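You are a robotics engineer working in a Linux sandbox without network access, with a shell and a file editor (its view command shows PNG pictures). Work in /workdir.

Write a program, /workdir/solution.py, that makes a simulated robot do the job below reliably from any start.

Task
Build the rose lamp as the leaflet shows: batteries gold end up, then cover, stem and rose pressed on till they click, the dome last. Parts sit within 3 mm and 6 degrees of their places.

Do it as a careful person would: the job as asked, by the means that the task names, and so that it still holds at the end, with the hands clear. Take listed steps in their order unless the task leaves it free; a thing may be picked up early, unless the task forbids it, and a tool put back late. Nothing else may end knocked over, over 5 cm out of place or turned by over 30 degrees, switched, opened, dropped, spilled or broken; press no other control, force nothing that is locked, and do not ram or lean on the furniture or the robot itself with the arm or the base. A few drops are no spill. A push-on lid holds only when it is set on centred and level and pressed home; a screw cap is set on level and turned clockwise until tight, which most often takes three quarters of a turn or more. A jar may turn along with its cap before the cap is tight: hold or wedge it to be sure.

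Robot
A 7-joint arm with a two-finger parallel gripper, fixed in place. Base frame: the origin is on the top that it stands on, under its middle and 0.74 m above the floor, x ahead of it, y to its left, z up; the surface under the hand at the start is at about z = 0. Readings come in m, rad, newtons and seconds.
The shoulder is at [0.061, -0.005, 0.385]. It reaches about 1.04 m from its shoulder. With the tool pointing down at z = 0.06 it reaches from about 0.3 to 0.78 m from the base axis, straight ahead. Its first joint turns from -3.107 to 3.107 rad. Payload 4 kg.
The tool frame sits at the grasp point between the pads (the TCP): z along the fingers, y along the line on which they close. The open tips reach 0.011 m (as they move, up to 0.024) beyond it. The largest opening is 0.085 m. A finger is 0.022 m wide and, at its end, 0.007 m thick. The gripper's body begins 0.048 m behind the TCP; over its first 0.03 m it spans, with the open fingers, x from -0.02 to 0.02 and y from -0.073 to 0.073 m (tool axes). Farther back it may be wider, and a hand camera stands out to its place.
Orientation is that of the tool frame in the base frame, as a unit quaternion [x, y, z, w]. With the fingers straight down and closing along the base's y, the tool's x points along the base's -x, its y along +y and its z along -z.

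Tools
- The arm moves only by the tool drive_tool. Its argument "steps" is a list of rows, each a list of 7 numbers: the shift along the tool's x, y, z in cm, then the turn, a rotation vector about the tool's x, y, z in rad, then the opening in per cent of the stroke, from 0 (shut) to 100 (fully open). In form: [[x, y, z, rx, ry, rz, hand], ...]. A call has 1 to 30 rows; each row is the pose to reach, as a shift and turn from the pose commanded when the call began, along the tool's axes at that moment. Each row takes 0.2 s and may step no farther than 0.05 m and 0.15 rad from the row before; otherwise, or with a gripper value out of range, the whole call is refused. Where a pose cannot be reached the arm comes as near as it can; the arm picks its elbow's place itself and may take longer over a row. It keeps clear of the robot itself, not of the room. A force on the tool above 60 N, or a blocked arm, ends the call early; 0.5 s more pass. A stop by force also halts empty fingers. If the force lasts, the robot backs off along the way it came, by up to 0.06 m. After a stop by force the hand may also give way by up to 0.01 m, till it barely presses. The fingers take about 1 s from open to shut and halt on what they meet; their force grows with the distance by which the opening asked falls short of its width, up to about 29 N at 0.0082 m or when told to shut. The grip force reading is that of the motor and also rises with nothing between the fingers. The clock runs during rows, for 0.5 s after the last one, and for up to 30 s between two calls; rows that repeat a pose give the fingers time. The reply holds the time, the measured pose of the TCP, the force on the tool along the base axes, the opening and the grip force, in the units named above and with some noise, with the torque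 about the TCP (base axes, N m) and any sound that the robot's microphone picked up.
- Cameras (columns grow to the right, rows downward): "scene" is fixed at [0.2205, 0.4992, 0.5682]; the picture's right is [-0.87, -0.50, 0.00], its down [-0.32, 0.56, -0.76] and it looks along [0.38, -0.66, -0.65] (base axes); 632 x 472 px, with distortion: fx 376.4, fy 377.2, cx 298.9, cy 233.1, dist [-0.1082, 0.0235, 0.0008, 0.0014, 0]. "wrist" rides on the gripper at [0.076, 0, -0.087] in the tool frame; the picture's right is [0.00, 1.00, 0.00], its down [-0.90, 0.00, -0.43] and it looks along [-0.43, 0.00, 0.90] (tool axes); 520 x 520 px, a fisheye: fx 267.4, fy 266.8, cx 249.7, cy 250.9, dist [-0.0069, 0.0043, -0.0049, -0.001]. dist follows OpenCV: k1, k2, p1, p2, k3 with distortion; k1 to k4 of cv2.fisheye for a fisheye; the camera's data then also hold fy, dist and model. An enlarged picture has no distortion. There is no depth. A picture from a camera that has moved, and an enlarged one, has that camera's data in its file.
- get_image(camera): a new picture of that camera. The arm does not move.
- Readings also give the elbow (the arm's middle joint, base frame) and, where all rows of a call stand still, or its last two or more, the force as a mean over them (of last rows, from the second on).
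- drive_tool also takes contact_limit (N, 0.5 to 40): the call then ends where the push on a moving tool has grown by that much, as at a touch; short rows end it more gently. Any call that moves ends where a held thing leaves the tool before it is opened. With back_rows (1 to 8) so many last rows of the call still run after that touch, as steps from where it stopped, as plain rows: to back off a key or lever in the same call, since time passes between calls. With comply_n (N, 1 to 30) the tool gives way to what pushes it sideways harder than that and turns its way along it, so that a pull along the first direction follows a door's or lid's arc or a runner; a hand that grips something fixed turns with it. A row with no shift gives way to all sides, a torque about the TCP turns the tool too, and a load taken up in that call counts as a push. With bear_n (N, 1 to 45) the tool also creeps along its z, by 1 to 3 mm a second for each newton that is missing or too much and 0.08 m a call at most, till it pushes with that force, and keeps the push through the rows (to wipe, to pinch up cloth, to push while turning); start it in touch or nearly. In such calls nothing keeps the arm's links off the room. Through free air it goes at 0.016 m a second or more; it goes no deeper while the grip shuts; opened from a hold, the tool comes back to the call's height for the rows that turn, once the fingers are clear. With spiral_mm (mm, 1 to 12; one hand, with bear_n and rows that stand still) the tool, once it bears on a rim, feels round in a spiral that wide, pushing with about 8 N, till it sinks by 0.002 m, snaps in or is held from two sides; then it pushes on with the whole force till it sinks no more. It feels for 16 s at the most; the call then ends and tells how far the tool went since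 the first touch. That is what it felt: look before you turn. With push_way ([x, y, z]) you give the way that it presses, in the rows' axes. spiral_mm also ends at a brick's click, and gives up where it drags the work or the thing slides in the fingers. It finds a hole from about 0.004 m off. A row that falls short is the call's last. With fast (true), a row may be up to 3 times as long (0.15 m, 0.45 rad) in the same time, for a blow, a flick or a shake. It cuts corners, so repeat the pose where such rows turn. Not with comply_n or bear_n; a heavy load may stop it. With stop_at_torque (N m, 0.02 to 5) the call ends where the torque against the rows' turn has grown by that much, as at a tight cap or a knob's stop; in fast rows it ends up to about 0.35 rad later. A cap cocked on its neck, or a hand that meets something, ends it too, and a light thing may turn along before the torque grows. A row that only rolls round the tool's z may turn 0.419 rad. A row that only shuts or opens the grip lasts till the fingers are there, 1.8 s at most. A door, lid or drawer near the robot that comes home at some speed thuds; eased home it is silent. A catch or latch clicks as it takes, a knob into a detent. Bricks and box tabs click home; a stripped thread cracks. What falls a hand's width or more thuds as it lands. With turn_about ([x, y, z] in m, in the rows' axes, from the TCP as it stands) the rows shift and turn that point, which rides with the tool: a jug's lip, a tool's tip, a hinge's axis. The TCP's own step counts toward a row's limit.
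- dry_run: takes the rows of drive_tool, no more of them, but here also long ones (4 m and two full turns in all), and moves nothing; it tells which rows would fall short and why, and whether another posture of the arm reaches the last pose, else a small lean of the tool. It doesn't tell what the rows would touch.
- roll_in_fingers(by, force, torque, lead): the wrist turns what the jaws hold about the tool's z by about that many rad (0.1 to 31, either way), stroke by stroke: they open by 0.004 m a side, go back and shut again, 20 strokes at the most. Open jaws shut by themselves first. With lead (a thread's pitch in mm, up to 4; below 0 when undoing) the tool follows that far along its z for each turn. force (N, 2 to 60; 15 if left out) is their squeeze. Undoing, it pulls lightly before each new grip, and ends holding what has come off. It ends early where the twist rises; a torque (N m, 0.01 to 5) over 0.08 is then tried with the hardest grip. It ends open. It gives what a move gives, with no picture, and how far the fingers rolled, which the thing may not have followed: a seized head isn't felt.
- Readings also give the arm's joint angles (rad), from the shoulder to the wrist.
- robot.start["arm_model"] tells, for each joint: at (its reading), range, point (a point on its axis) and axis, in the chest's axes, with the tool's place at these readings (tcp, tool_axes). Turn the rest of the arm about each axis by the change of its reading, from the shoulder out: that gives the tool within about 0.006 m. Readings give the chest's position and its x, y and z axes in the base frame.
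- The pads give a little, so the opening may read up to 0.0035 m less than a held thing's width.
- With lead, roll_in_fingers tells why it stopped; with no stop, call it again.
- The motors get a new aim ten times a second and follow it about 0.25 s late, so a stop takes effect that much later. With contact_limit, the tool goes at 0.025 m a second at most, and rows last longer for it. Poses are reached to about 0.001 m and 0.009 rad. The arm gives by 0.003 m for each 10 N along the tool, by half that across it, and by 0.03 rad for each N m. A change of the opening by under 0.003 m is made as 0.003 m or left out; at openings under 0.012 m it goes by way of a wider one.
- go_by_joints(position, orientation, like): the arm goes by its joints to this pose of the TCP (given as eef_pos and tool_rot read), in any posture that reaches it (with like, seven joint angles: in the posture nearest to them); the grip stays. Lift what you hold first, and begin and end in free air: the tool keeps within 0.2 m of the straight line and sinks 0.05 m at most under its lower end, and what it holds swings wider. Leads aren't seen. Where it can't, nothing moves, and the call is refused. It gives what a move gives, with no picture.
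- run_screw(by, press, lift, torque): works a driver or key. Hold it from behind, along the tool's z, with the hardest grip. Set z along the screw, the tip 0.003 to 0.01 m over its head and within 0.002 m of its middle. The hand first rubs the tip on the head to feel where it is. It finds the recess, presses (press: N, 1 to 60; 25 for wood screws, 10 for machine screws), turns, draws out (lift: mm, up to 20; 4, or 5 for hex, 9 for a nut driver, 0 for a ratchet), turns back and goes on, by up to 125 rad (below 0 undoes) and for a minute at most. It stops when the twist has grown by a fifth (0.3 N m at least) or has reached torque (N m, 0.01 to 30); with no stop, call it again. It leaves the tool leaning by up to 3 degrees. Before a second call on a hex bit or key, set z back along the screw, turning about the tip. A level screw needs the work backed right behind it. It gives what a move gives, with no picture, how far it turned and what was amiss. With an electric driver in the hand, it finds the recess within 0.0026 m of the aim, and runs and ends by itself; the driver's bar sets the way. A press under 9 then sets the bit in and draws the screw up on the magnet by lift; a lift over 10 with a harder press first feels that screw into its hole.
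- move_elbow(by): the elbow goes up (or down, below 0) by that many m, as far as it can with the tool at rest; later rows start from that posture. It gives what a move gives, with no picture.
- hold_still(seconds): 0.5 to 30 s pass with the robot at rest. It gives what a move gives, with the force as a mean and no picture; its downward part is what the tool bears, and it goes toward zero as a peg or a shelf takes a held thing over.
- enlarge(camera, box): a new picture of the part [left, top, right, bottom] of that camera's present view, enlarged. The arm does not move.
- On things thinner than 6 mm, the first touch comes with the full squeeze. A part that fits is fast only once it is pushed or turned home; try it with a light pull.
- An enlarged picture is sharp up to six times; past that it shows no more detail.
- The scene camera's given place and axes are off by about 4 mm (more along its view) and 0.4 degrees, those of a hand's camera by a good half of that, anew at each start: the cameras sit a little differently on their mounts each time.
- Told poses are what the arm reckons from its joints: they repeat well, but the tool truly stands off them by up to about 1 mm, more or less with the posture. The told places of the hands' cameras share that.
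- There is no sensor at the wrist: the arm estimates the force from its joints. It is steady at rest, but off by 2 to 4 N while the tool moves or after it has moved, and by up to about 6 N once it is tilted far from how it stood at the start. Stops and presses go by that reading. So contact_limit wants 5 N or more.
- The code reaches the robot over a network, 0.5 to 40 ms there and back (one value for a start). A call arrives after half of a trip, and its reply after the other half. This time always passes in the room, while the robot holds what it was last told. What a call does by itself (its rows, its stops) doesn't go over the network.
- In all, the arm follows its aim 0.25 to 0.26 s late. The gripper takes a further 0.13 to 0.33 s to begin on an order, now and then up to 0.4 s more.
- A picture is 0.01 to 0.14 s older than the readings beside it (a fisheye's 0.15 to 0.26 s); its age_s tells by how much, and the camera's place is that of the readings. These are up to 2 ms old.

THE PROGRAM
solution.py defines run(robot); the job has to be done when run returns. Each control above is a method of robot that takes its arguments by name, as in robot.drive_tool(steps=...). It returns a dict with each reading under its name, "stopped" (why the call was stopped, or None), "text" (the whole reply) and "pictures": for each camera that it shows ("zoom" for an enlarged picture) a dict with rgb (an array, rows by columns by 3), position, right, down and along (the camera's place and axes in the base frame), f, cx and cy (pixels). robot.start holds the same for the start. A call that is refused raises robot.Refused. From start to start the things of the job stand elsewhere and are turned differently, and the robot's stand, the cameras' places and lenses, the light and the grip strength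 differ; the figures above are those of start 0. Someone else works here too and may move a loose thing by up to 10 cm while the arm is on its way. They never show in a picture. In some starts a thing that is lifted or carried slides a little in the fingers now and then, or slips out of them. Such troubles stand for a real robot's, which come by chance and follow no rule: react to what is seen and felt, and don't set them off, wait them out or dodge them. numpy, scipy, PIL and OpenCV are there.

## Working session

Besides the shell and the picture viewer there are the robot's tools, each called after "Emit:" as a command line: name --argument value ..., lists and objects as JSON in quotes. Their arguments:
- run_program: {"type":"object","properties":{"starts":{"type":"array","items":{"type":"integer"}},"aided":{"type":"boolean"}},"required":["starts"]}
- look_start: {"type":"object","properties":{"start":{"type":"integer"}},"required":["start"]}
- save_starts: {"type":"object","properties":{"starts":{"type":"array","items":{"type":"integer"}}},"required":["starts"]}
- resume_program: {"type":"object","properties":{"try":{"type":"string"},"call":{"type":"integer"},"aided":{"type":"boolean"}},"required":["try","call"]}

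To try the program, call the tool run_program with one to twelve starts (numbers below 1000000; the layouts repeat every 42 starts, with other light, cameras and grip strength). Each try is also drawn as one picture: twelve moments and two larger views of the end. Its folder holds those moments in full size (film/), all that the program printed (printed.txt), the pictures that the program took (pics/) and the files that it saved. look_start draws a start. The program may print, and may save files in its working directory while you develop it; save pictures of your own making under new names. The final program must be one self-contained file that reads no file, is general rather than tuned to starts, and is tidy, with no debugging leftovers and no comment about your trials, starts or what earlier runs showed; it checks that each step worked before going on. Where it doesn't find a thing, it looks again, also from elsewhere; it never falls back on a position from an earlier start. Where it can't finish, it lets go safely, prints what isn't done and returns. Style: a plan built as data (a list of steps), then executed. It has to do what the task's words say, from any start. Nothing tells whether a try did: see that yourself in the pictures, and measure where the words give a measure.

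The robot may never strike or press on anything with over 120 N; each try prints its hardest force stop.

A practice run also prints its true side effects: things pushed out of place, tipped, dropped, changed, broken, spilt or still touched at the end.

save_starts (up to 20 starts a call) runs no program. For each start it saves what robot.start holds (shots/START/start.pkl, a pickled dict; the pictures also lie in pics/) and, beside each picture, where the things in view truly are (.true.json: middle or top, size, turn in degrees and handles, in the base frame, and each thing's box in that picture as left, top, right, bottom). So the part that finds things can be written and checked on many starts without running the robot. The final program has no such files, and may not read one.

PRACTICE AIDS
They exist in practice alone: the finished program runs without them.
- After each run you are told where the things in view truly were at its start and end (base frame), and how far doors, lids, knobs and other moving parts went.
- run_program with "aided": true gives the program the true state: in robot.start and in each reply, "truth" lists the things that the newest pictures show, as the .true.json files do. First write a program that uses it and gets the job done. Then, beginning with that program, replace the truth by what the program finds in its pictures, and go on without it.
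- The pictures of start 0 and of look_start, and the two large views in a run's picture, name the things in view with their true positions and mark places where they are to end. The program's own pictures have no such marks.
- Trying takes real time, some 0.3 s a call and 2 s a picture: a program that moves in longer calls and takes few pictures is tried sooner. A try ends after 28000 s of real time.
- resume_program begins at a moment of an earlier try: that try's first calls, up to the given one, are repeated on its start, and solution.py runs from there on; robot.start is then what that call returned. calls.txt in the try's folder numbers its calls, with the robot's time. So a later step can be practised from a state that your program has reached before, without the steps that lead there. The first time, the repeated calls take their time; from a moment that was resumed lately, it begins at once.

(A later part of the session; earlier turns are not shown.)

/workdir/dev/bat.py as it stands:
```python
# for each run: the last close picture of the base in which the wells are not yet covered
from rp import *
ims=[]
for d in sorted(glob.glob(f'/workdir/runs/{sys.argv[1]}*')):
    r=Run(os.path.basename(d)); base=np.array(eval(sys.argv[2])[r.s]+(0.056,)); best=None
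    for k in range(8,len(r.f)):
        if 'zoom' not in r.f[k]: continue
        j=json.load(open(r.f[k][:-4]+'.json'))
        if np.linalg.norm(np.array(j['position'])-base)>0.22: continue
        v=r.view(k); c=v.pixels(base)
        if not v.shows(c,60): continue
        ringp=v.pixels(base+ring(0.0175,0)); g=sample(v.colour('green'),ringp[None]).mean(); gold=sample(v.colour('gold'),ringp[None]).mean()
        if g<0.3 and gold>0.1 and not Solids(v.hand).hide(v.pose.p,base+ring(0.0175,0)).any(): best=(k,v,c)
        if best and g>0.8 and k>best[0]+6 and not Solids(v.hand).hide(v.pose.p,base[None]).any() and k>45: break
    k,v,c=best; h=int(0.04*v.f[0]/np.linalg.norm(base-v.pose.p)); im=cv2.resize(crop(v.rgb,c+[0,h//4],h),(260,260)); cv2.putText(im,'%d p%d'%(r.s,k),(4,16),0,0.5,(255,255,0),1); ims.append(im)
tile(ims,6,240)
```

```bash
cd /workdir && cat src/j_job.py
```

```text
# ---------------------------------------------------------------- the job

# gates:  the heights above its seat at which the part's foot passes into something narrow
# forces: the pushes (N) that are tried in turn to bring it home
# play:   how far the part may hang from where it is seen to be in the fingers
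Step = namedtuple("Step", "title part seat gates forces clicks play", defaults=[0.004])

PLAN = [
    *[Step("put battery %d in, gold end up" % k, "battery", Pose(well + 0.006 * UP), (0.034,), (7,), False)
      for k, well in enumerate(WELLS, 1)],
    Step("press the cover on", "cover", Pose(FELT * UP), (0.023, 0.006), (16, 20, 24), True),
    Step("press the stem on", "stem", Pose(0.060 * UP), (0.011,), (14, 18, 22), True),
    *[Step("push leaf %d into its slot" % k, "leaf", Pose(slot + 0.022 * UP), (0.012,), (9, 12), False)
      for k, slot in enumerate(SLOTS, 1)],
    Step("press the rose on", "rose", Pose(0.093 * UP), (0.011,), (14, 18, 22), True),
    Step("set the dome over it all", "dome", Pose(0.027 * UP), (0.108, 0.007), (5,), False, 0.011),
]
TRIES = 4  # after so many misses, a part is moved elsewhere and taken anew


class Builder:
    """Carries out the steps of the plan."""

    def __init__(self, robot):
        self.scout = Scout(robot)
        self.arm, self.eye, self.room = self.scout.arm, self.scout.eye, self.scout.room
        self.first_hold = None  # the held part's pose in the tool's axes, as it was picked up

    def seat(self, step):
        if self.room.base is None:
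            raise Trouble("the base is not to be found")
        return self.room.base.pose @ step.seat

    def fetch(self, step):
        """Picks up a part for a step. Where it can't be got at, picks up what is in the way or draws the part out."""
        room, seat = self.room, self.seat(step)

        def effort(thing):
            away = np.linalg.norm((thing.centre - seat.p)[:2])
            if away < 0.07:
                return away
            move = Planner(room, thing).move(thing.pose, seat)
            return 1 + move.cost if move else np.inf

        if not room.loose(step.part):
            raise Trouble("no %s is to be found" % step.part)
        thing = min(room.loose(step.part), key=effort)
        near = [other for other in room.things if other.seat is None and other is not thing
                and np.linalg.norm(other.centre - thing.centre) < other.radius + thing.radius + 0.03]
        if not all(self.scout.measure(other) for other in [other for other in near if not other.views] + [thing]):
            raise Trouble("a part is no longer where it was")
        for slack in (0.0, 0.0015, 0.003) if thing.misses < TRIES or thing.name == "dome" else ():
            move = Planner(room, thing, slack=slack).next_move(None if thing.toppled else seat)
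            if move:
                return self.pick(thing, move)
            for other in near:
                if other.name not in ("base", "leaf") and Planner(room, thing, other, slack).next_move(seat):
                    move = Planner(room, other, slack=slack).next_move(None)
                    if move:
                        return self.pick(other, move)
        thing.misses = 0
        way = (thing.toppled or thing.name != "dome") and Planner(room, thing).drag()
        if not way:
            raise Trouble("the %s can't be got at" % step.part)
        self.drag(thing, way)

    def drag(self, thing, way):
        """Draws a part along with the fingertips resting on it."""
        arm = self.arm
        self.room.drags.append(way.shift)
        self.scout.travel(way.above)
        arm.grip(way.opening)
        arm.feel(way.tool.raised(-0.01), 5, 0.001)
        arm.bear(6, [arm.pose] * 20)
        arm.bear(6, line(arm.pose, arm.pose.moved(way.shift), max(0.004, np.linalg.norm(way.shift) / 29)))
        thing.pose, thing.views = thing.pose.moved(way.shift), []
        self.back_off()

    def is_clear(self, tool, gap):
        """Whether the hand, with its load or else with narrowed fingers, has this much room at a pose."""
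        room = self.room
        return room.clearance(Solids(room.solids()), tool, self.arm.opening if room.held else NARROW, room.load()) > gap

    def pick(self, thing, move):
        """Takes a last look at a part from just above it, grips it, checks the grip and lifts it."""
        arm, room, scout = self.arm, self.room, self.scout
        hold = move.stance.tool.inv() @ thing.pose
        thing.misses += 1
        over = [move.stance.tool.raised(HOP + more) for more in (0.0, 0.02, 0.04)]
        scout.travel(next((pose for pose in over if self.is_clear(pose, 0.004)), over[-1]))
        arm.grip(move.stance.opening)
        view = self.eye.zoom(thing.centre, thing.radius + 0.015)
        if not scout.is_there(thing, view):
            raise Trouble("the %s is no longer where it was" % thing.name)
        scout.refit(thing, thing.views + [view], 0.003)
        tool = thing.pose @ hold.inv()
        arm.settle(tool.raised(HOP - 0.01))
        arm.feel(tool, 7, 0.002)
        if arm.pose.p[2] > tool.p[2] + 0.002:
            raise Trouble("the fingers met something beside the %s" % thing.name)
        tips = tool.at([[side * PAD, 0, tip_reach(move.grasp.width)] for side in (-1, 1)])
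        if tips[:, 2].min() < thing.floor + 0.001:  # a flat part: the tips have to slide on what it lies on
            arm.feel(tool.raised(-0.005), 5, 0.0005)
            swing_out = tip_reach(move.grasp.width) - tip_reach(move.stance.opening)
            arm.go(arm.pose.raised(-swing_out * tool.axis[2] - 0.0003))
        miss = arm.pose.inv() @ tool
        width = arm.grip(0.0)
        if not max(0.001, move.grasp.width - 0.005) < width < move.grasp.width + 0.004:
            arm.grip(move.stance.opening)
            raise Trouble("the fingers did not shut on the %s" % thing.name)
        hold = Pose(miss.p * [1, 0, 1], rot_y(turn_of(miss.R)[1])) @ hold
        if thing.name == "leaf" and thing.pose.p[2] < BOARD_TOP - 0.01 < thing.floor:
            room.slots.append(room.board.inv() @ thing.pose)
        room.held, room.grasp = thing, Grasp(hold.inv(), move.grasp.width, 0.0)
        self.first_hold, thing.misses, arm.clicked = hold, 0, False
        arm.follow(room.ascent(arm.pose, arm.pose.p[2] + HOP, 0.005)[1:])

    def check_hold(self):
        """Looks how the part sits in the fingers, where it may have slid or turned."""
        room, tool = self.room, self.arm.pose
        thing = room.held
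        held = tool @ room.grasp.tool.inv()
        view = self.eye.zoom(held.at([0, 0, min(thing.length / 2, 0.025)]), min(thing.radius, 0.055) + 0.012)
        pads = tool @ Pose([0, 0, tip_reach(room.grasp.width) - 0.008])
        turns = 0.05 * np.arange(-12, 13) if thing.name == "dome" else (0.0, 0.2, -0.2, 0.45, -0.45)
        changes = [*product((0.0, 0.006, 0.012), turns)] if room.grasp.width > 0.005 else []  # an edge shows neither
        if thing.name == "rose":  # it may also ride up between the pads
            changes.append((-0.004, 0.0))
        starts = [pads @ Pose([0, 0, 0], rot_y(turn)) @ pads.inv() @ held.raised(-slide) for slide, turn in changes]
        doubts = [0.25 if turn else 0.15 for _, turn in changes]
        leeway = [0.001, 0.0003, 0.001, 0.005, 0.02, 0.005]
        poses, shares = zip(*[fit_outline(thing.kind.shape, start, [view], leeway, pads, 0.004, room.screens(thing))
                              for start in [tool @ self.first_hold] + starts])
        seen = np.array([1 + len(thing.kind.shape.outline(view, pose)[0]) for pose in poses])
        weights = np.minimum(2 * seen / seen[0], 1)  # a guess that leaves little to be seen proves little
        thing.pose = poses[np.argmax(weights * shares - ([0.0] + doubts))]
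        room.grasp = room.grasp._replace(tool=thing.pose.inv() @ tool)

    def note_slide(self, slide):
        """Takes in that the held part hangs so much lower than was thought."""
        arm, room = self.arm, self.room
        self.first_hold = arm.pose.inv() @ (arm.pose @ room.grasp.tool.inv()).raised(-slide)
        room.grasp = room.grasp._replace(tool=self.first_hold.inv())

    def sound(self, tool, aside, depth):
        """Touches the held leaf down beside a slot to feel how far it has slid in the fingers.
        Gives the tool's pose with the leaf in the slot."""
        arm, beside = self.arm, tool.moved(0.004 * aside)
        arm.go(beside.raised(arm.pose.p[2] - tool.p[2]))
        slide = arm.pose.p[2] - tool.p[2] - depth if arm.feel(beside.raised(depth - 0.004), 6, 0.001) else 0.0
        self.note_slide(slide)
        arm.go(beside.raised(slide + depth + 0.005))
        return tool.raised(slide)

    def tool_for(self, target, near):
        """The tool pose, close to a given one, that brings the held part to a target."""
        hold = self.room.grasp.tool.inv()
        if self.room.held.name == "leaf":
            R = max(target.R @ turns_about_z(2) @ hold.R.T, key=lambda axes: np.sum(axes * near.R))
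        else:
            R = swing((near @ hold).axis, target.axis) @ near.R
        return Pose(target.p - R @ hold.p, R)

    def line_up(self, step, tool):
        """Looks at the base and the held part together. Gives the tool's pose with the part in its seat."""
        room, scout = self.room, self.scout
        before = room.base.pose
        self.check_hold()
        share = scout.refit(room.base, [scout.masked(self.eye.zoom(before.at(FELT * UP), 0.07))], 0.004)
        if share < 0.22 or np.linalg.norm(room.base.pose.p - before.p) > 0.004:
            room.set_base(before)
            room.base.views = []
            raise Trouble("the base is no longer where it was")
        # Seen from low down, a shift along the line of sight can't be told from a change of height.
        sight = unit(before.p - self.arm.pose.at(CAMERA.p)) * [1, 1, 0]
        room.set_base(room.base.pose.moved(-sight * (sight @ (room.base.pose.p - before.p))))
        goal = self.tool_for(self.seat(step), tool)
        if np.linalg.norm(goal.p - tool.p) > step.play + 0.001 or angle_between(goal.axis, tool.axis) > 0.08:
            raise Trouble("the %s has slid in the fingers" % step.part)
        return goal

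    def hover(self, step, tool, gate):
        """Brings the held part's foot to just above a gate. Gives the tool's pose with the part in its seat."""
        arm = self.arm
        if arm.feel(tool.raised(gate + 0.004), 7, 0.002):
            early = arm.pose.p[2] - tool.p[2] - gate
            if early < 0.016:
                self.note_slide(early)
            raise Trouble("the %s touched down early" % step.part)
        tool = self.line_up(step, tool)
        arm.settle(tool.raised(gate + 0.003))
        return tool

    def tap_in(self, tool, across, depth):
        """Finds a slot by touching down step by step across it. A leaf that is held by its edges would only
        swivel if it were slid about."""
        arm = self.arm
        for k in sorted(range(-5, 6), key=abs):
            aside = tool.moved(0.0007 * k * across)
            arm.settle(aside.raised(depth + 0.003))
            arm.feel(aside.raised(-0.001), 5, 0.0006)
            if arm.pose.p[2] < tool.p[2] + depth - 0.0035:
                return
            arm.go(aside.raised(depth + 0.003))
        raise Trouble("the leaf's tab does not find the slot")

    def insert(self, step, stance):
        """Lowers the held part into its seat and pushes it home."""
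        arm = self.arm
        self.scout.travel(stance.tool.raised(step.gates[0] + 0.02))
        tool = self.line_up(step, stance.tool)
        if step.part == "leaf":
            tool = self.sound(tool, self.room.base.pose.R @ unit(step.seat.p * [1, 1, 0]), step.gates[0])
        for gate in step.gates:
            tool = self.hover(step, tool, gate)
        entered = tool.p[2] + np.clip(step.gates[-1] - 0.0035, 0.0025, 0.012)
        arm.clicked = False
        if step.part == "leaf" and self.room.grasp.width > 0.005:
            self.tap_in(tool, self.seat(step).R[:, 0], step.gates[-1])
        else:
            arm.feel(tool.raised(-0.001), 9, 0.001)
        for force in step.forces:
            if not arm.clicked and arm.pose.p[2] > entered:
                arm.bear(step.forces[0], spiral_mm=4)
            if not arm.clicked:
                arm.bear(force)
            if not step.clicks and arm.pose.p[2] < tool.p[2] + 0.001:
                break
        if arm.clicked:  # the catch takes a little short of home
            arm.bear(step.forces[0])
        if not arm.clicked and arm.pose.p[2] > max(entered, tool.p[2] + step.play):
            self.room.base.views = []
            raise Trouble("the %s does not go in" % step.part)
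        if step.part == "stem" and not arm.clicked and arm.pose.p[2] < tool.p[2] + 0.002:
            self.room.held.misses = TRIES
            raise Trouble("the stem goes in without a click, so it may be upside down")
        if step.part == "rose" and not arm.clicked and self.room.held.misses < TRIES:
            raise Trouble("the rose has not clicked, so it might fall if it were let go")

    def release(self, opening):
        arm, room = self.arm, self.room
        room.held.pose = arm.pose @ room.grasp.tool.inv()
        room.held.misses = 0
        room.held = room.grasp = None
        arm.grip(opening)
        self.back_off()

    def back_off(self):
        """Goes straight up from the work and narrows the empty fingers."""
        for height in (HOP, 0.02, 0.02):
            if not self.is_clear(self.arm.pose, 0.012):
                self.scout.rise(height)
        if self.room.held is None:
            self.arm.asked = NARROW

    def put_down(self, move):
        """Puts the held part on the table or, if it is a leaf, back into the board."""
        arm, room, thing = self.arm, self.room, self.room.held
        floor = BOARD_TOP * room.may_rest(move.end.p, BOARD_TOP)
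        self.scout.travel(move.stance.tool.raised(HOP))
        self.check_hold()
        tool = self.tool_for(move.end, move.stance.tool)
        if room.clearance(Solids(room.solids()), tool, arm.opening) < -0.006:
            raise Trouble("the %s has turned in the fingers" % thing.name)
        if floor:
            across, depth = move.end.R[:, 0], thing.kind.sockets[floor] / 1000
            self.tap_in(self.sound(tool, across, depth), across, depth)
        else:
            arm.settle(tool.raised(0.02))
            arm.feel(tool.raised(-0.002), 5, 0.0007)
        self.release(move.stance.opening)
        thing.pose, thing.floor, thing.views = move.end, floor, []

    def set_down(self):
        """Lowers the held part onto whatever is under it and lets go of it there."""
        arm = self.arm
        self.room.held.views = []
        arm.feel(arm.pose.raised(-arm.pose.p[2]), 5, 0.002)
        self.release(arm.opening + 0.01)

    def place_for(self, seat):
        """The best move for the held part, or None."""
        moves = (Planner(self.room, self.room.held, slack=slack).next_move(seat) for slack in (0.002, 0.005))
        return next(filter(None, moves), None)

    def put_aside(self):
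        """Carries the held part, as high over all else as the arm can, to a free place on the table."""
        arm, move = self.arm, self.place_for(None)
        if move is None:
            return self.set_down()
        for over in map(move.stance.tool.raised, (0.16, 0.12, 0.08)):
            path = self.room.route(arm.pose, over, arm.opening, over.p[2])
            if path:
                self.scout.travel(over, path)
                break
        self.put_down(move)

    def press_down(self, step, thing):
        """Presses on a part's top with the shut fingers till it clicks."""
        arm = self.arm
        top = Grasp(Pose([0, 0, thing.length + tip_reach(0)], aim(0)), 0.0, 0.0)
        stance = Planner(self.room, thing).stance(top, self.seat(step))
        if stance:
            self.scout.travel(stance.tool.raised(0.025))
            arm.grip(0.0)
            arm.feel(stance.tool.raised(-0.002), 9, 0.001)
            for force in (*step.forces, 30):
                if not arm.clicked:
                    arm.bear(force)
            self.back_off()

    def inspect(self, step, thing, count=2):
        """Looks how a part sits. Gives how far it is beside its seat, how far above it, and its tilt."""
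        room, scout = self.room, self.scout
        thing.pose = self.seat(step)
        point = thing.middle if thing.kind.sockets else thing.centre
        views = scout.close_views(thing, point, thing.radius + 0.015, count)
        if not views:
            raise Trouble("the %s can't be seen from anywhere" % thing.name)
        scout.refit(room.base, [self.eye.zoom(room.base.centre, 0.075)], 0.004)
        seat = self.seat(step)
        leeway = [0.002, 0.002, 0.003, 0.04, 0.04, 0.04 if thing.name == "leaf" else 1e-4]
        starts = scout.dome_poses(thing, views) if thing.name == "dome" else [seat, seat.raised(step.gates[-1] / 2)]
        fits = [fit_outline(thing.kind.shape, start, views, leeway, start, 0.006, room.screens(thing))
                for start in starts]
        thing.pose, share = max(fits, key=lambda fit: fit[1] + 0.1 * (fit is fits[0]), default=(seat, 0.0))
        off = thing.centre - seat.at([0, 0, thing.length / 2])
        return (np.hypot(*off[:2]), off[2], angle_between(thing.pose.axis, UP)) if share > 0.18 else (np.inf,) * 3

    def deliver(self, step):
        """Takes the held part to its seat or, for a new grasp, to the table."""
        room = self.room
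        thing = room.held
        if thing.toppled:  # it may swing in the fingers, so it is stood up first
            return self.put_aside()
        seat = self.seat(step) if thing.name == step.part else None
        thing.misses += 1
        move = self.place_for(seat if thing.misses <= TRIES else None)
        if move is None:
            self.set_down()
            raise Trouble("there was no good place for the %s as it was held" % thing.name)
        if move.end is not seat:
            return self.put_down(move)
        self.insert(step, move.stance)
        thing.seat = step.seat
        self.release(move.stance.opening)

    def confirm(self, step, thing):
        """Makes sure that a part has clicked or, if it has no catch, sits within 3 mm and 6 degrees of its place."""
        arm = self.arm
        for count in (2, 4):
            beside, above, tilt = self.inspect(step, thing, count)
            if step.clicks and not arm.clicked and beside < 0.006 and tilt < rad(15):
                self.press_down(step, thing)
            if arm.clicked if step.clicks else np.hypot(beside, above) < 0.003 and tilt < rad(6):
                thing.pose = self.seat(step)
                return
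        thing.seat, thing.floor, thing.views = None, max(thing.kind.sockets, default=0.0), []
        raise Trouble("the %s does not sit right" % thing.name)

    def recover(self, step):
        """After a mishap: finds out whether the hand still holds its part, and gets clear of the work.
        A part that was lost right over its seat is looked for there first."""
        arm, room, thing = self.arm, self.room, self.room.held
        arm.now = arm.robot.hold_still(seconds=1.0)
        if thing and arm.opening < room.grasp.width / 2:
            room.held = room.grasp = None
            if thing.name == step.part and room.base and np.linalg.norm((thing.pose.p - self.seat(step).p)[:2]) < 0.01:
                thing.seat, thing.pose = step.seat, self.seat(step)
            else:
                room.things.remove(thing)
        self.back_off()

    def perform(self, step):
        """Works at one step, trying again after mishaps, till its part is seen or heard to be in place."""
        room = self.room
        room.dead_ends, room.drags, mishap = [], [], False
        for _ in range(20):
            if self.arm.knocks > 3:
                raise Trouble("something is in the arm's way")
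            if self.scout.searches > 2:
                raise Trouble("searched in vain for: " + ", ".join(filter(room.missing, KIT)))
            try:
                if mishap:
                    self.recover(step)
                    mishap = False
                placed = [thing for thing in room.things if thing.seat is step.seat]
                if placed:
                    return self.confirm(step, placed[0])
                if room.base and not room.base.views:
                    if room.held and room.held.name == "dome":  # the base is hard to make out through the glass
                        self.put_aside()
                    self.scout.measure(room.base)
                if room.held is None or room.base is None:
                    self.scout.take_stock()
                if room.held is None:
                    self.fetch(step)
                if room.held:
                    self.deliver(step)
            except (Trouble, self.arm.robot.Refused) as trouble:
                print("%s: %s" % (step.title, trouble))
                mishap = True
        raise Trouble("it failed too often")

    def let_go(self, step):
        """Gives up a step: puts down what is still held, on the free table or else right under the hand."""
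        with suppress(Exception):
            self.recover(step)
            if self.room.held:
                self.put_aside()
        if self.room.held:
            self.set_down()


def run(robot):
    """Works through the plan and leaves the hand clear of the lamp."""
    builder, to_do = Builder(robot), list(PLAN)
    try:
        while to_do:
            builder.perform(to_do[0])
            print("Done:", to_do.pop(0).title)
    except Exception as trouble:  # whatever stops the job, the hand has to let go safely
        print("Stopped: %s. Not done: %s." % (trouble, "; ".join(step.title for step in to_do)))
    try:
        if to_do:
            builder.let_go(to_do[0])
        builder.scout.rise(0.25 - builder.arm.pose.p[2])
    except (Trouble, robot.Refused) as trouble:
        print("The hand could not get clear: %s." % trouble)
```

```bash
cd /workdir && cat src/g_room.py; cat dev/topple.py; cat dev/rp.py
```

```text
# ---------------------------------------------------------------- the room and the ways through it

# The table stands in a corner of the room, under a shelf. In the leaflet's axes:
CORNER = np.array([0.75, 0.18])
SHELF = np.array([0.0, -0.02, 0.7])  # its lower front edge


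class Room:
    """What is known to stand where."""

    def __init__(self, chain):
        self.chain = chain
        self.board = self.leaflet = self.table = None
        self.things = []
        self.held = self.grasp = None
        self.slots = []  # the poses on the board in which leaves have stood
        self.dead_ends = []  # places that the wrist did not get to
        self.drags = []  # the shifts by which parts were drawn along

    @property
    def base(self):
        return next((thing for thing in self.things if thing.name == "base"), None)

    @property
    def covered(self):
        return any(thing.name == "cover" for thing in self.fitted())

    def loose(self, name):
        return [thing for thing in self.things if thing.name == name and thing.seat is None]

    def fitted(self):
        return [thing for thing in self.things if thing.seat is not None]

    def missing(self, name):
        return KIT[name].count - sum(thing.name == name for thing in self.things)

    def set_base(self, pose):
        self.base.pose = pose
        for thing in self.fitted():
            thing.pose = pose @ thing.seat

    def fixtures(self):
        """The table; the robot's plate, mast and trunk; the board; the leaflet, the walls and the shelf."""
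        trunk = Pose(self.chain.shoulder * [1, 1, 0])
        solids = [solid(ORIGIN, (-3, -3, -1), (3, 3, 0)), solid(ORIGIN, (-0.1, -0.14, 0), (0.13, 0.23, 0.11)),
                  solid(Pose([-0.05, 0.17, 0]), (-0.04, -0.04, 0), (0.04, 0.04, 2), True),
                  solid(trunk, (-0.07, -0.07, 0), (0.07, 0.07, 0.45), True),
                  solid(self.board, -BOARD, BOARD + BOARD_TOP * UP)]
        if self.leaflet:
            slope = self.leaflet @ Pose([0, 0, 0], spin([rad(55), 0, 0]))
            shelf = np.vstack([solid(self.leaflet @ Pose(SHELF, spin([turn, 0, 0])), (-3, 0, -3), (3, 3, 3))
                               for turn in rad([0, 45, 90])])[[0, 1, 4, 7]]
            solids += [solid(slope, (-0.235, -0.01, -0.3), (0.235, 0.335, 0.004)),
                       solid(self.leaflet, (CORNER[0], -3, -1), (3, 3, 2)),
                       solid(self.leaflet, (-3, CORNER[1], -1), (3, 3, 2)), shelf]
        return solids

    def solids(self, *without):
        standing = [thing for thing in self.things if thing not in (self.held, *without)]
        return self.fixtures() + [s for thing in standing for s in thing.solids()]

    def screens(self, thing):
        """The solids that may hide a thing."""
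        return self.solids(thing, *[other for other in self.things if other.name == "dome"])[4:]

    def load(self):
        """Points on what is held, in the tool's axes. A leaf may have slid on without showing it."""
        if self.held is None:
            return None
        points = self.held.points()
        return self.grasp.tool.inv().at(np.vstack([points, points - 0.01 * UP]) if self.held.name == "leaf" else points)

    def from_base(self, spot):
        return np.linalg.norm((spot - self.base.pose.p)[:2]) if self.base else np.inf

    def may_rest(self, spot, floor):
        """Whether there is something of this height under a spot."""
        if np.hypot(spot[0], spot[1]) > 1.05:
            return False
        if self.leaflet:
            x, y, _ = self.leaflet.inv().at(spot)
            if y > (0.002 if abs(x) < 0.23 else 0.19):
                return False
        if floor in (FELT, DECK):
            return self.from_base(spot) < 0.028 if floor == DECK else 0.024 < self.from_base(spot) < 0.055
        beyond = np.max(np.abs(self.board.inv().at(spot)[:2]) - BOARD[:2])
        return beyond < 0.005 if floor == BOARD_TOP else beyond > 0

    def on_table(self, spot):
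        return self.table[np.linalg.norm((GRID - spot)[..., :2], axis=2) < 0.03].all()

    def arm_room(self, obstacles, tool):
        """The room to spare round the forearm. It is below 0 where the arm doesn't reach."""
        if self.chain.joints(tool) is None:
            return -1.0
        return np.min(obstacles.gap(self.chain.forearm(tool)) - np.linspace(0.08, 0.055, 9))

    def strain(self, obstacles, tool):
        """A cost for working from a pose where the forearm has little room, or which it did not get to before."""
        spare = self.arm_room(obstacles, tool)
        if spare < 0.01:
            return np.inf
        wrist = self.chain.forearm(tool)[-1]
        return 25 * max(0, 0.04 - spare) + 3 * sum(np.linalg.norm(wrist - end) < 0.08 for end in self.dead_ends)

    def clearance(self, obstacles, tool, opening, load=None):
        """The room to spare round the hand and round a load, given as points in the tool's axes.
        It is below 0 where the forearm has no room."""
        if self.arm_room(obstacles, tool) < 0:
            return -1.0
        points, needs = hand_points(round(opening, 3))
        gap = np.min(obstacles.gap(tool.at(points)) - needs)
        return gap if load is None else min(gap, obstacles.gap(tool.at(load)).min())

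    def leeway(self, path):
        """How far the elbow may stray along a path without coming near the shelf."""
        elbows = [self.chain.elbow(q) for q in map(self.chain.joints, path) if q is not None]
        gap = SHELF[1] - max((self.leaflet.inv().at(elbow)[1] for elbow in elbows), default=0)
        return np.clip(gap - 0.1, 0.025, 0.07)

    def ascent(self, pose, height, stride=0.02):
        """Poses that lead up to a height: drawn toward the arm's base where its reach runs out,
        and turned where its last joint does."""
        path = [pose]
        for step in line(pose, pose.raised(height - pose.p[2]), stride) if height > pose.p[2] else []:
            pose = pose.raised(step.p[2] - pose.p[2])
            while self.chain.stretch(pose) > 0.986:
                pose = pose.moved(0.002 * level(self.chain.inward(pose.p)))
            roll, stop = self.chain.joints(pose)[6], self.chain.high[6] - 0.06
            pose = pose.turned(roll - np.clip(roll, -stop, stop))
            path.append(pose)
        return path

    def hop(self, start, end, opening, lowest):
        """Poses that lead up, across at the lowest height that is clear, and down again."""
        obstacles, load = Solids(self.solids()), self.load()
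        least = min(0, self.arm_room(obstacles, start)) - 0.01
        for height in np.arange(max(lowest, min(start.p[2], end.p[2])), 0.4, 0.015):
            up, down = self.ascent(start, height), self.ascent(end, height)[::-1]
            if any(self.arm_room(obstacles, pose) < least for pose in up + down):
                break
            across = self.chain.arc(up[-1], down[0])
            if across and all(self.clearance(obstacles, pose, opening, load) > 0.012
                              for pose in up[1:][-1:] + across[::-1]):
                return (up[1:] + up[-1:] if up[1:] else []) + across + down + down[1:][-1:]
        return None

    def route(self, start, end, opening, lowest=0.0):
        """A clear way in one hop or else in two, by a place nearer to the arm's base. None where there is none.
        To get out from under the shelf, the first of two hops may stay below the lowest height."""
        path = self.hop(start, end, opening, lowest)
        across = not path and self.chain.arc(start, end)
        for pull, share, height in product((0.0, 0.08, 0.16, 0.24), (0.5, 0.2, 0.8), (0.22, 0.3)) if across else []:
            on_way = across[int(share * len(across))]
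            via = on_way.raised(height - on_way.p[2]).moved(pull * level(self.chain.inward(on_way.p)))
            if self.chain.ease(via) > 0.1 and self.clearance(Solids(self.solids()), via, opening, self.load()) > 0.02:
                first = self.hop(start, via, opening, lowest) or self.hop(start, via, opening, 0.0)
                second = first and self.hop(via, end, opening, lowest)
                if second:
                    return first + second
        return path

    def viewpoints(self, point, distances, here, opening, sights=(), thing=None):
        """Tool poses from which the camera sees a point, the best first: near, and aslant, and from
        another side than the earlier sights, and not along a leaf's edge."""
        inward, now = self.chain.inward(point), self.chain.joints(here)
        obstacles, screens, load = Solids(self.solids()), Solids(self.screens(thing)), self.load()
        options = []
        leans = [(0, lean, 0) for lean in (0, 0.35, 0.7, -0.17, -0.35)] + list(product((-0.3, 0.3), (0, -0.25), [0]))
        for distance, lean, turn in product(distances, leans, np.arange(-2.4, 2.5, 0.4)):
            R = rot_z(inward) @ spin(lean) @ aim(turn)
            tool = Pose(point - distance * R[:, 2], R)
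            ease = self.chain.ease(tool)
            if ease > 0.15:
                eye = tool.at(CAMERA.p)
                sight = unit(point - eye)
                cost = (8 * distance + 0.5 * abs(lean[1]) + 2 * abs(lean[0]) + max(0, 0.5 - ease)
                        + 2 * max(0, 0.4 - angle_between(sight, -UP))
                        + 3 * sum(max(0, 0.75 - angle_between(sight, other)) for other in sights)
                        + (0 if now is None else 0.1 * np.abs(self.chain.joints(tool) - now).sum())
                        + 2 * screens.hide(eye, point[None] + 0.004 * UP)[0] + self.strain(obstacles, tool))
                if thing and thing.name == "leaf":
                    cost += 4 * max(0, 0.5 - abs(sight @ thing.pose.R[:, 0]))
                options.append((cost, len(options), tool))
        return (tool for cost, _, tool in sorted(options)
                if cost < np.inf and self.clearance(obstacles, tool, opening, load) > 0.015)

    def table_spots(self, apart):
        """Spots all over the table, as far as the arm reaches."""
        inside = cv2.distanceTransform(self.table, cv2.DIST_L2, 3) * CELL > 0.05
        away = np.linalg.norm((GRID - self.chain.shoulder)[..., :2], axis=2)
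        spots = spread(GRID[::4, ::4][(inside & (away > 0.3) & (away < 0.8))[::4, ::4]], apart)
        return sorted(spots, key=lambda spot: wrap(self.chain.inward(spot) + np.pi))

    def free_spots(self, thing):
        """Places on the bare table, easy to reach from above and with room round them, the handiest first."""
        def in_reach(spot):
            over = Pose(spot + (thing.length + 0.02) * UP, aim(self.chain.inward(spot)))
            return self.chain.ease(over) > 0.15 and self.arm_room(Solids(self.fixtures()), over) > 0.01

        inside = cv2.distanceTransform(self.table, cv2.DIST_L2, 3) * CELL
        spots, inside = GRID[::6, ::6].reshape(-1, 3), inside[::6, ::6].ravel()
        room = np.minimum(Solids(self.solids(thing)[1:]).gap(spots + 0.01 * UP), inside)
        if self.base and not self.base.views:  # it may have been moved
            room = np.minimum(room, np.linalg.norm(spots - self.base.pose.p, axis=1) - 0.13)
        cost = (4 * np.abs(np.linalg.norm((spots - self.chain.shoulder)[:, :2], axis=1) - 0.52)
                + np.linalg.norm(spots - thing.centre, axis=1) + 12 * np.maximum(0, 0.09 - room))
        roomy = [spots[k] for k in np.argsort(cost) if room[k] > thing.radius + 0.015]
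        return spread([*filter(in_reach, roomy)][:80], 0.08)[:4]

# ---- test: only the dome step; the dome is first let fall, tilted, somewhere near the lamp
Room.covered=True
PLAN[:]=PLAN[-1:]
_deliver=Builder.deliver
def deliver(s,step):
    if s.room.held.name=='dome' and not G.get('did'):
        G['did']=True; rng=np.random.default_rng(int(1e7*abs(s.room.board.p[0]))%100000); arm,room=s.arm,s.room
        for _ in range(200):
            spots=room.free_spots(room.held); spot=spots[rng.integers(len(spots))]+[*rng.normal(0,0.04,2),0]
            tilt=rng.uniform(1.0,1.45); R=spin(tilt*level(rng.uniform(0,6.28)))
            pose=Pose(spot+(0.052*np.sin(tilt)+rng.uniform(0.01,0.04))*UP-R[:,2]*[1,1,0]*0.04,R)
            st=Planner(room,room.held).stance(room.grasp,pose); path=st and room.route(arm.pose,st.tool,arm.opening)
            if path: break
        s.scout.travel(st.tool,path); arm.grip(0.05); s.scout.rise(0.05); arm.grip(0.0); log('DROPPED',1000*pose.p,pose.axis*100); raise Trouble('dropped')
    return _deliver(s,step)
Builder.deliver=deliver
from load import *
import time,re
g=src(); globals().update(g)
NAMES={'base':'lamp base','dome':'lamp dome','cover':'battery cover','rose':'lamp rose','leaf':'leaf pick','battery':'battery','stem':'light stem'}
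class Run:
    def __init__(s,name):
        s.d=sorted(glob.glob(f'/workdir/runs/{name}'))[-1]; s.s=int(s.d.split('start')[1])
        s.f=sorted(glob.glob(f'{s.d}/pics/*.png'),key=lambda x:(int(x.split('/')[-1].split('_')[0]),x))[1:]
        s.mount=np.zeros(6); s.tint=None; s.tint=s.view(0).tint
    def data(s,k):
        j=json.load(open(s.f[k][:-4]+'.json')); j['rgb']=cv2.imread(s.f[k])[:,:,::-1].copy(); return j
    def view(s,k,op=0.016): return View(s.data(k),s.tint,s.mount,op)
    def whole(s,a,b): return [s.view(k) for k in range(a,min(b+1,len(s.f))) if 'wrist' in s.f[k]]
    def room(s):
        r=Room(Chain(start(s.s%42 if s.s%42<31 else 0))); vs=s.whole(1,3); r.table=find_table(vs); r.board=find_board(vs)[0]; r.leaflet=find_leaflet(vs,r.table,r.board)[0]; return r
def over(shape,pose,v,blockers=(),col=(0,255,255),im=None):
    im=v.rgb.copy() if im is None else im
    local,n,i,o=shape.outline(v,pose,blockers)
    for p in v.pixels(pose.at(local)): cv2.circle(im,(int(round(p[0]*16)),int(round(p[1]*16))),14,col,-1,cv2.LINE_AA,4)
    return im
def crop(im,c,h):
    c=np.round(c).astype(int); return cv2.copyMakeBorder(im,h+600,h+600,h+600,h+600,0)[c[1]+600:c[1]+2*h+600,c[0]+600:c[0]+2*h+600]
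```

```bash
cd /workdir/dev && python3 bat.py 060 "{354:(.257,.37),355:(.451,.111),356:(.385,.068),357:(.393,.111),358:(.413,.068),359:(.464,.015),360:(.438,-.069),361:(.485,.012),362:(.37,.071),363:(.317,.156),364:(.434,.186),365:(.284,.201)}" && cp ../tmp/a.png ../tmp/bat060.png; awk '$2>880 && $2<1100' ../runs/060_start363/calls.txt | tr '\n' ';'
```

```text
557 880.4 s drive_tool;558 882.7 s drive_tool;559 897.8 s drive_tool;560 900.3 s drive_tool;561 902.8 s drive_tool;562 905.3 s drive_tool;563 907.9 s drive_tool;564 910.0 s drive_tool;565 911.5 s drive_tool;566 912.5 s drive_tool;567 914.5 s drive_tool;568 915.3 s drive_tool;569 915.3 s enlarge;570 919.6 s drive_tool;571 921.3 s go_by_joints;572 922.2 s drive_tool;573 923.0 s drive_tool;574 923.0 s enlarge;575 923.7 s drive_tool;576 923.7 s enlarge;577 927.4 s drive_tool;578 928.1 s drive_tool;579 928.1 s get_image;580 930.7 s drive_tool;581 931.4 s drive_tool;582 931.4 s get_image;583 934.9 s drive_tool;584 935.6 s drive_tool;585 935.6 s enlarge;586 937.7 s drive_tool;587 939.5 s go_by_joints;588 942.5 s drive_tool;589 944.2 s go_by_joints;590 946.4 s drive_tool;591 947.1 s drive_tool;592 947.1 s enlarge;593 951.8 s drive_tool;594 952.5 s drive_tool;595 952.5 s enlarge;596 957.7 s drive_tool;597 959.6 s go_by_joints;598 961.1 s drive_tool;599 961.8 s drive_tool;600 961.8 s enlarge;601 968.1 s drive_tool;602 969.4 s drive_tool;603 970.1 s drive_tool;604 970.1 s enlarge;605 971.3 s drive_tool;606 975.0 s drive_tool;607 976.7 s drive_tool;608 979.1 s drive_tool;609 981.2 s drive_tool;610 982.7 s hold_still;611 986.6 s drive_tool;612 987.3 s drive_tool;613 987.3 s get_image;614 990.7 s drive_tool;615 991.4 s drive_tool;616 991.4 s get_image;617 995.2 s drive_tool;618 995.9 s drive_tool;619 995.9 s get_image;620 999.4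 s drive_tool;621 1001.4 s go_by_joints;622 1002.5 s drive_tool;623 1003.2 s drive_tool;624 1003.2 s get_image;625 1005.6 s drive_tool;626 1006.3 s drive_tool;627 1006.3 s get_image;628 1009.4 s drive_tool;629 1010.1 s drive_tool;630 1010.1 s get_image;631 1017.2 s drive_tool;632 1018.2 s go_by_joints;633 1020.6 s drive_tool;634 1021.3 s drive_tool;635 1021.3 s enlarge;636 1025.8 s drive_tool;637 1027.7 s go_by_joints;638 1028.8 s drive_tool;639 1029.6 s drive_tool;640 1029.6 s enlarge;641 1033.6 s drive_tool;642 1034.3 s drive_tool;643 1034.3 s enlarge;644 1037.7 s drive_tool;645 1039.7 s go_by_joints;646 1042.5 s drive_tool;647 1043.2 s drive_tool;648 1043.2 s enlarge;649 1049.1 s hold_still;650 1050.3 s drive_tool;651 1051.9 s go_by_joints;652 1054.5 s drive_tool;653 1055.7 s go_by_joints;654 1058.8 s drive_tool;655 1059.9 s go_by_joints;656 1061.0 s drive_tool;657 1061.8 s drive_tool;658 1061.8 s get_image;659 1064.2 s drive_tool;660 1065.0 s drive_tool;661 1065.0 s get_image;662 1069.3 s drive_tool;663 1070.2 s drive_tool;664 1070.9 s drive_tool;665 1070.9 s get_image;666 1073.3 s drive_tool;667 1074.0 s drive_tool;668 1074.0 s enlarge;669 1079.7 s drive_tool;670 1080.4 s drive_tool;671 1080.4 s enlarge;672 1086.3 s hold_still;673 1089.6 s drive_tool;674 1091.7 s go_by_joints;675 1097.0 s drive_tool;676 1097.8 s drive_tool;677 1097.8 s get_image;678 1099.7 s drive_tool;
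```

View /workdir/tmp/bat060.png

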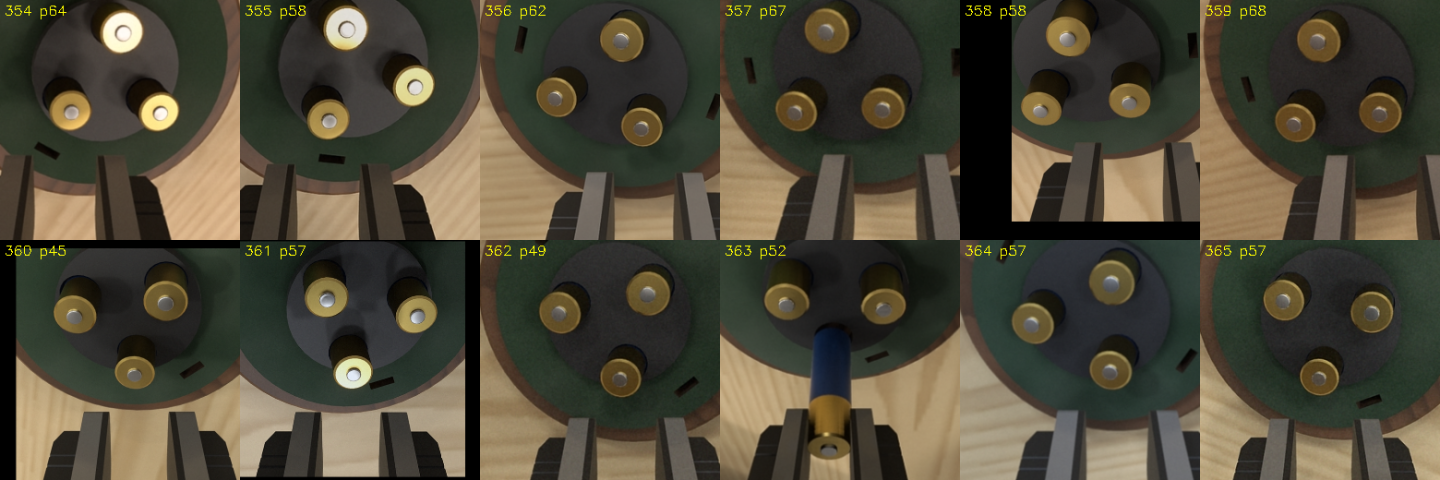

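```bash
cd /workdir && cat src/e_kit.py; cat dev/load.py; cat dev/pics.py; ls runs/060_start363/pics | wc -l; awk '$3=="s" && ($4=="enlarge"||$4=="get_image"){n++; if($1>565 && $1<700) printf "%s:p%d ",$1,n}' runs/060_start363/calls.txt
```

```text
# ---------------------------------------------------------------- the kit (shapes in mm, from each part's foot)

FELT, DECK, BOARD_TOP = 0.034, 0.040, 0.018
BOARD = np.array([0.1, 0.145, 0.0])  # half its size
BOARD_SHAPE = Shape(*[(colour, skin((-0.1, 0.1, -0.145, 0.145, z), (-0.1, 0.1, -0.145, 0.145, BOARD_TOP), 0.025), 0)
                      for colour, z in (("plywood", 0.0), ("board", BOARD_TOP))])
WELLS = [0.0175 * level(rad(t)) for t in (90, 210, 330)]
SLOTS = [np.array([x, 0.0, 0.0]) for x in (-0.038, 0.038)]

# colours: those that it is found by; the first of them lies round the height `middle`
# bulk:    blocks (half x, half y, from z, to z) and cylinders (radius, from z, to z) that enclose it
# rests:   each way that it can rest: the tilt, the height of its foot, the turn about its own axis
#          and whether it is steady enough to be put down so
# sockets: the depth of the holes that take it, by the height of their rims
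Kind = namedtuple("Kind", "count shape colours middle bulk rests sockets grips")
Rest = namedtuple("Rest", "tilt foot turn steady", defaults=[0, True])

# The pads close on a `width` and should touch between the heights `span`. Their tips stay within the
# heights `window` and, coming from the side, pass the axis by `depth` at most. `turn` (degrees about
# the axis) is the closing line's; None closes on the two ends. The fingers' angle to the axis lies in `pitches`.
Grip = namedtuple("Grip", "width span window depth turn pitches", defaults=[0, (0, 180)])

KIT = {
    "base": Kind(
        1, Shape(barrel("brown", (62, 0), (63, 3), (63, 10), (58, 25.5)), barrel("brown", (47.5, 25.5), (47.5, 34)),
                 disc("green", 47.5, 34), barrel("hole", (26.2, 34), (26.2, 40)), disc("grey", 26.2, 40),
                 *[disc("hole", 7.4, 40.01, 1, 1000 * well[:2]) for well in WELLS],
                 *[block("hole", (1000 * x - 1.6, -5, 34.01), (1000 * x + 1.6, 5, 34.01), 1) for x, _, _ in SLOTS]),
        ("green", "brown"), 34, [(63, 0, 27), (47.5, 27, 34), (26.2, 34, 40)], [Rest(0, 0)], {}, []),
    "dome": Kind(
        1, Shape(barrel("glass", (51.2, 6), (51.2, 85), (50.3, 92.9), (47.6, 99.9), (43.1, 106), (37.1, 111.3),
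                        (29.6, 115.6), (21, 118.7), (11.2, 120.7)), barrel("", (55, -3), (55, 7)),
                 barrel("brass", (52, 0), (52, 4)), disc("mouth", 49.5, 4), disc("mouth", 49.5, -0.01, -1),
                 barrel("gold", (5.9, 121), (4.5, 130)), barrel("gold", (8, 130), (10, 132), (10, 141), (8, 143))),
        ("gold",), 134, [(52, 0, 100), (42, 100, 115), (25, 115, 121), (10, 121, 143)],
        [Rest(0, 0), Rest(90, 52, steady=False), Rest(121, 90, steady=False)], {},
        [Grip(20, (131, 142), (125, 200), 20, 0, (0, 90))]),
    "cover": Kind(
        1, Shape(barrel("green", (29.3, 0), (29.3, 26.8), (27.7, 30.6), (24.8, 34), (14, 36.3)),
                 disc("gold", 5.4, 36.4), disc("dark", 26.8, -0.01, -1)),
        ("green", "gold", "dark"), 18, [(30, 0, 37)], [Rest(0, 0), Rest(90, 30), Rest(180, 37)], {},
        [Grip(60, (8, 28), (10, 30), 20)]),
    "rose": Kind(
        1, Shape(barrel("green", (9, 0), (9, 11)), disc("hole", 2.7, -0.01, -1),
                 barrel("red", (9, 11), (14.5, 13.5), (19.5, 19.5), (21.8, 30), (11, 37), (3, 38))),
        ("red", "green"), 26, [(9, 0, 11), (21.5, 11, 40)],
        [Rest(0, 0), Rest(59, 7.7), Rest(83, 17.5), Rest(128, 35), Rest(180, 40)], {},
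        [Grip(43, (22, 34), (17, 38), 18)]),
    "leaf": Kind(
        2, Shape(sheet("green", [(7.2, 22.8), (10.3, 26.6), (14.2, 31.8), (17.3, 37.8), (19.4, 44.3), (20.1, 50.8),
                                 (19.5, 57.8), (17.7, 64.6), (13.6, 72), (6.8, 67.1), (2.4, 61.3), (0, 57.1)]),
                 block("green", (-2, -7, 12), (2, 7, 26)), block("green", (-1.3, -4.6, 0), (1.3, 4.6, 12))),
        ("green",), 43, [(2, 7, 0, 26), (3, 20, 26, 62), (3, 17, 62, 72)],
        [Rest(90, 2), Rest(72, 4.6, 90), Rest(0, 0, steady=False)], {BOARD_TOP: 12, FELT: 12},
        [Grip(2, (52, 62), (52, 200), 20, 90), Grip(40, (44, 56), (25, 200), 1.7, 0, (0, 60)),
         Grip(14, (13, 22), (-9, 22), 1.7, 0, (70, 180))]),
    "battery": Kind(
        3, Shape(barrel("navy", (6.5, 0), (7, 0.6), (7, 33)), barrel("gold", (7, 33), (7, 48.6)),
                 disc("shine", 6.95, 48.6), barrel("steel", (2.6, 49), (2.6, 50.4))),
        ("gold", "navy"), 41, [(7, 0, 50.5)], [Rest(0, 0), Rest(90, 7), Rest(180, 50.5)], {BOARD_TOP: 14, DECK: 34},
        [Grip(14, (37, 49), (37, 200), 5.5), Grip(14, (12, 44), (12, 48), 5.5), Grip(50.5, None, None, 5.5, None)]),
    "stem": Kind(
        1, Shape(barrel("steel", (2.3, 0), (2.9, 0.8), (2.9, 11)), barrel("green", (6, 11), (6, 31), (5.5, 33)),
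                 barrel("white", (2.5, 33), (2.5, 42.6), (1.5, 43.8))),
        ("green",), 22, [(3, 0, 11), (6, 11, 33), (2.5, 33, 44)],
        [Rest(90, 6), Rest(0, 0, steady=False), Rest(180, 44, steady=False)], {BOARD_TOP: 11},
        [Grip(12, (16, 32), (17, 200), 4.5), Grip(12, (14, 32), (13.5, 200), 4.5), Grip(12, (14, 32), (13.5, 200), 2.5),
         Grip(44, None, None, 4.5, None)]),
}


class Thing:
    """A part of the kit, its pose and the height of what it rests on."""

    def __init__(self, name, pose, floor=0.0):
        self.name, self.kind, self.pose, self.floor = name, KIT[name], pose, floor
        self.seat = None  # its pose on the base, once it is fitted
        self.views = []  # the close pictures that its pose was measured in
        self.misses = 0  # how often it was reached for in vain

    @property
    def middle(self):
        return self.pose.at([0, 0, self.kind.middle / 1000])

    @property
    def length(self):
        return self.kind.bulk[-1][-1] / 1000

    @property
    def centre(self):
        return self.pose.at([0, 0, self.length / 2])

    @property
    def lies(self):
        return abs(self.pose.axis[2]) < 0.7

    @property
    def toppled(self):
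        return self.name == "dome" and self.lies

    @property
    def radius(self):
        """That of a ball round its centre that holds it."""
        return np.hypot(self.length / 2, max(max(piece[:-2]) for piece in self.kind.bulk) / 1000)

    def blocks(self):
        for *half, low, high in self.kind.bulk:
            yield (np.array([-half[0], -half[-1], low]) / 1000, np.array([half[0], half[-1], high]) / 1000,
                   len(half) == 1)

    def solids(self):
        return [solid(self.pose, *piece) for piece in self.blocks()]

    def points(self):
        """Points on its bulk, in its own axes."""
        return np.vstack([skin((-x, x, -y, y, low[2]), (-x, x, -y, y, z), 0.012, rounded)
                          for low, (x, y, z), rounded in self.blocks()])
import json,glob,cv2,numpy as np,pickle,sys,os
def src(*names):
    g={}
    code=''.join(open(f).read() for f in sorted(glob.glob('/workdir/src/*.py')) if not names or os.path.basename(f)[0] in names)
    open('/workdir/tmp/all.py','w').write(code)
    exec(compile(code,'/workdir/tmp/all.py','exec'),g); return g
def data(run,name):
    d=sorted(glob.glob(f'/workdir/runs/{run}*'))[-1]
    f=glob.glob(f'{d}/pics/{name}*.png')[0]
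    j=json.load(open(f[:-4]+'.json')); j['rgb']=cv2.imread(f)[:,:,::-1].copy(); return j
def tile(ims,cols,size,out='/workdir/tmp/a.png'):
    r=[]
    for i in ims:
        s=size/max(i.shape[:2]); i=cv2.resize(i,None,fx=s,fy=s,interpolation=cv2.INTER_AREA if s<1 else cv2.INTER_LINEAR)
        o=np.zeros((size,size,3),np.uint8); o[:i.shape[0],:i.shape[1]]=i[:size,:size,::-1]; r.append(o)
    while len(r)%cols: r.append(r[0]*0)
    cv2.imwrite(out,np.vstack([np.hstack(r[i:i+cols]) for i in range(0,len(r),cols)]))
np.set_printoptions(precision=4,suppress=True,linewidth=170)
def overlay(shape,pose,v,blockers=(),col=(0,255,255),im=None):
    im=v.rgb.copy() if im is None else im
    local,n,i,o=shape.outline(v,pose,[*blockers,*v.blockers])
    for p in v.pixels(pose.at(local)): cv2.circle(im,(int(round(p[0]*16)),int(round(p[1]*16))),14,col,-1,cv2.LINE_AA,4)
    return im
def truth(s):
    out={}
    for f in sorted(glob.glob(f'/workdir/shots/{s}/pics/*.true.json')):
        for t in json.load(open(f))['things']:
            if not any(np.allclose(t['centre'],u['centre']) for u in out.get(t['name'],[])): out.setdefault(t['name'],[]).append(t)
    return out
def start(s): return pickle.load(open(f'/workdir/shots/{s}/start.pkl','rb'))
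# usage: pics.py run cols size p1 p2 a-b ...  (p = picture counter of log.txt)
import cv2,glob,numpy as np,sys
d=sorted(glob.glob(f'/workdir/runs/{sys.argv[1]}'))[-1]; cols,size=int(sys.argv[2]),int(sys.argv[3])
f=sorted(glob.glob(f'{d}/pics/*.png'),key=lambda x:int(x.split('/')[-1].split('_')[0]))[1:]
ks=[k for a in sys.argv[4:] for k in range(int(a.split('-')[0]),int(a.split('-')[-1])+1)]
ims=[]
for k in ks:
    i=cv2.imread(f[k]); s=size/max(i.shape[:2]); i=cv2.resize(i,None,fx=s,fy=s,interpolation=cv2.INTER_AREA)
    o=np.zeros((size,size,3),np.uint8); o[:i.shape[0],:i.shape[1]]=i[:size,:size]
    cv2.putText(o,'p%d '%k+f[k].split('/')[-1][:-4],(4,16),0,0.5,(0,255,255),1); ims.append(o)
while len(ims)%cols: ims.append(ims[0]*0)
cv2.imwrite('/workdir/tmp/a.png',np.vstack([np.hstack(ims[i:i+cols]) for i in range(0,len(ims),cols)]))
468
569:p123 574:p124 576:p125 579:p126 582:p127 585:p128 592:p129 595:p130 600:p131 604:p132 613:p133 616:p134 619:p135 624:p136 627:p137 630:p138 635:p139 640:p140 643:p141 648:p142 658:p143 661:p144 665:p145 668:p146 671:p147 677:p148 682:p149 686:p150 691:p151 696:p152 
```

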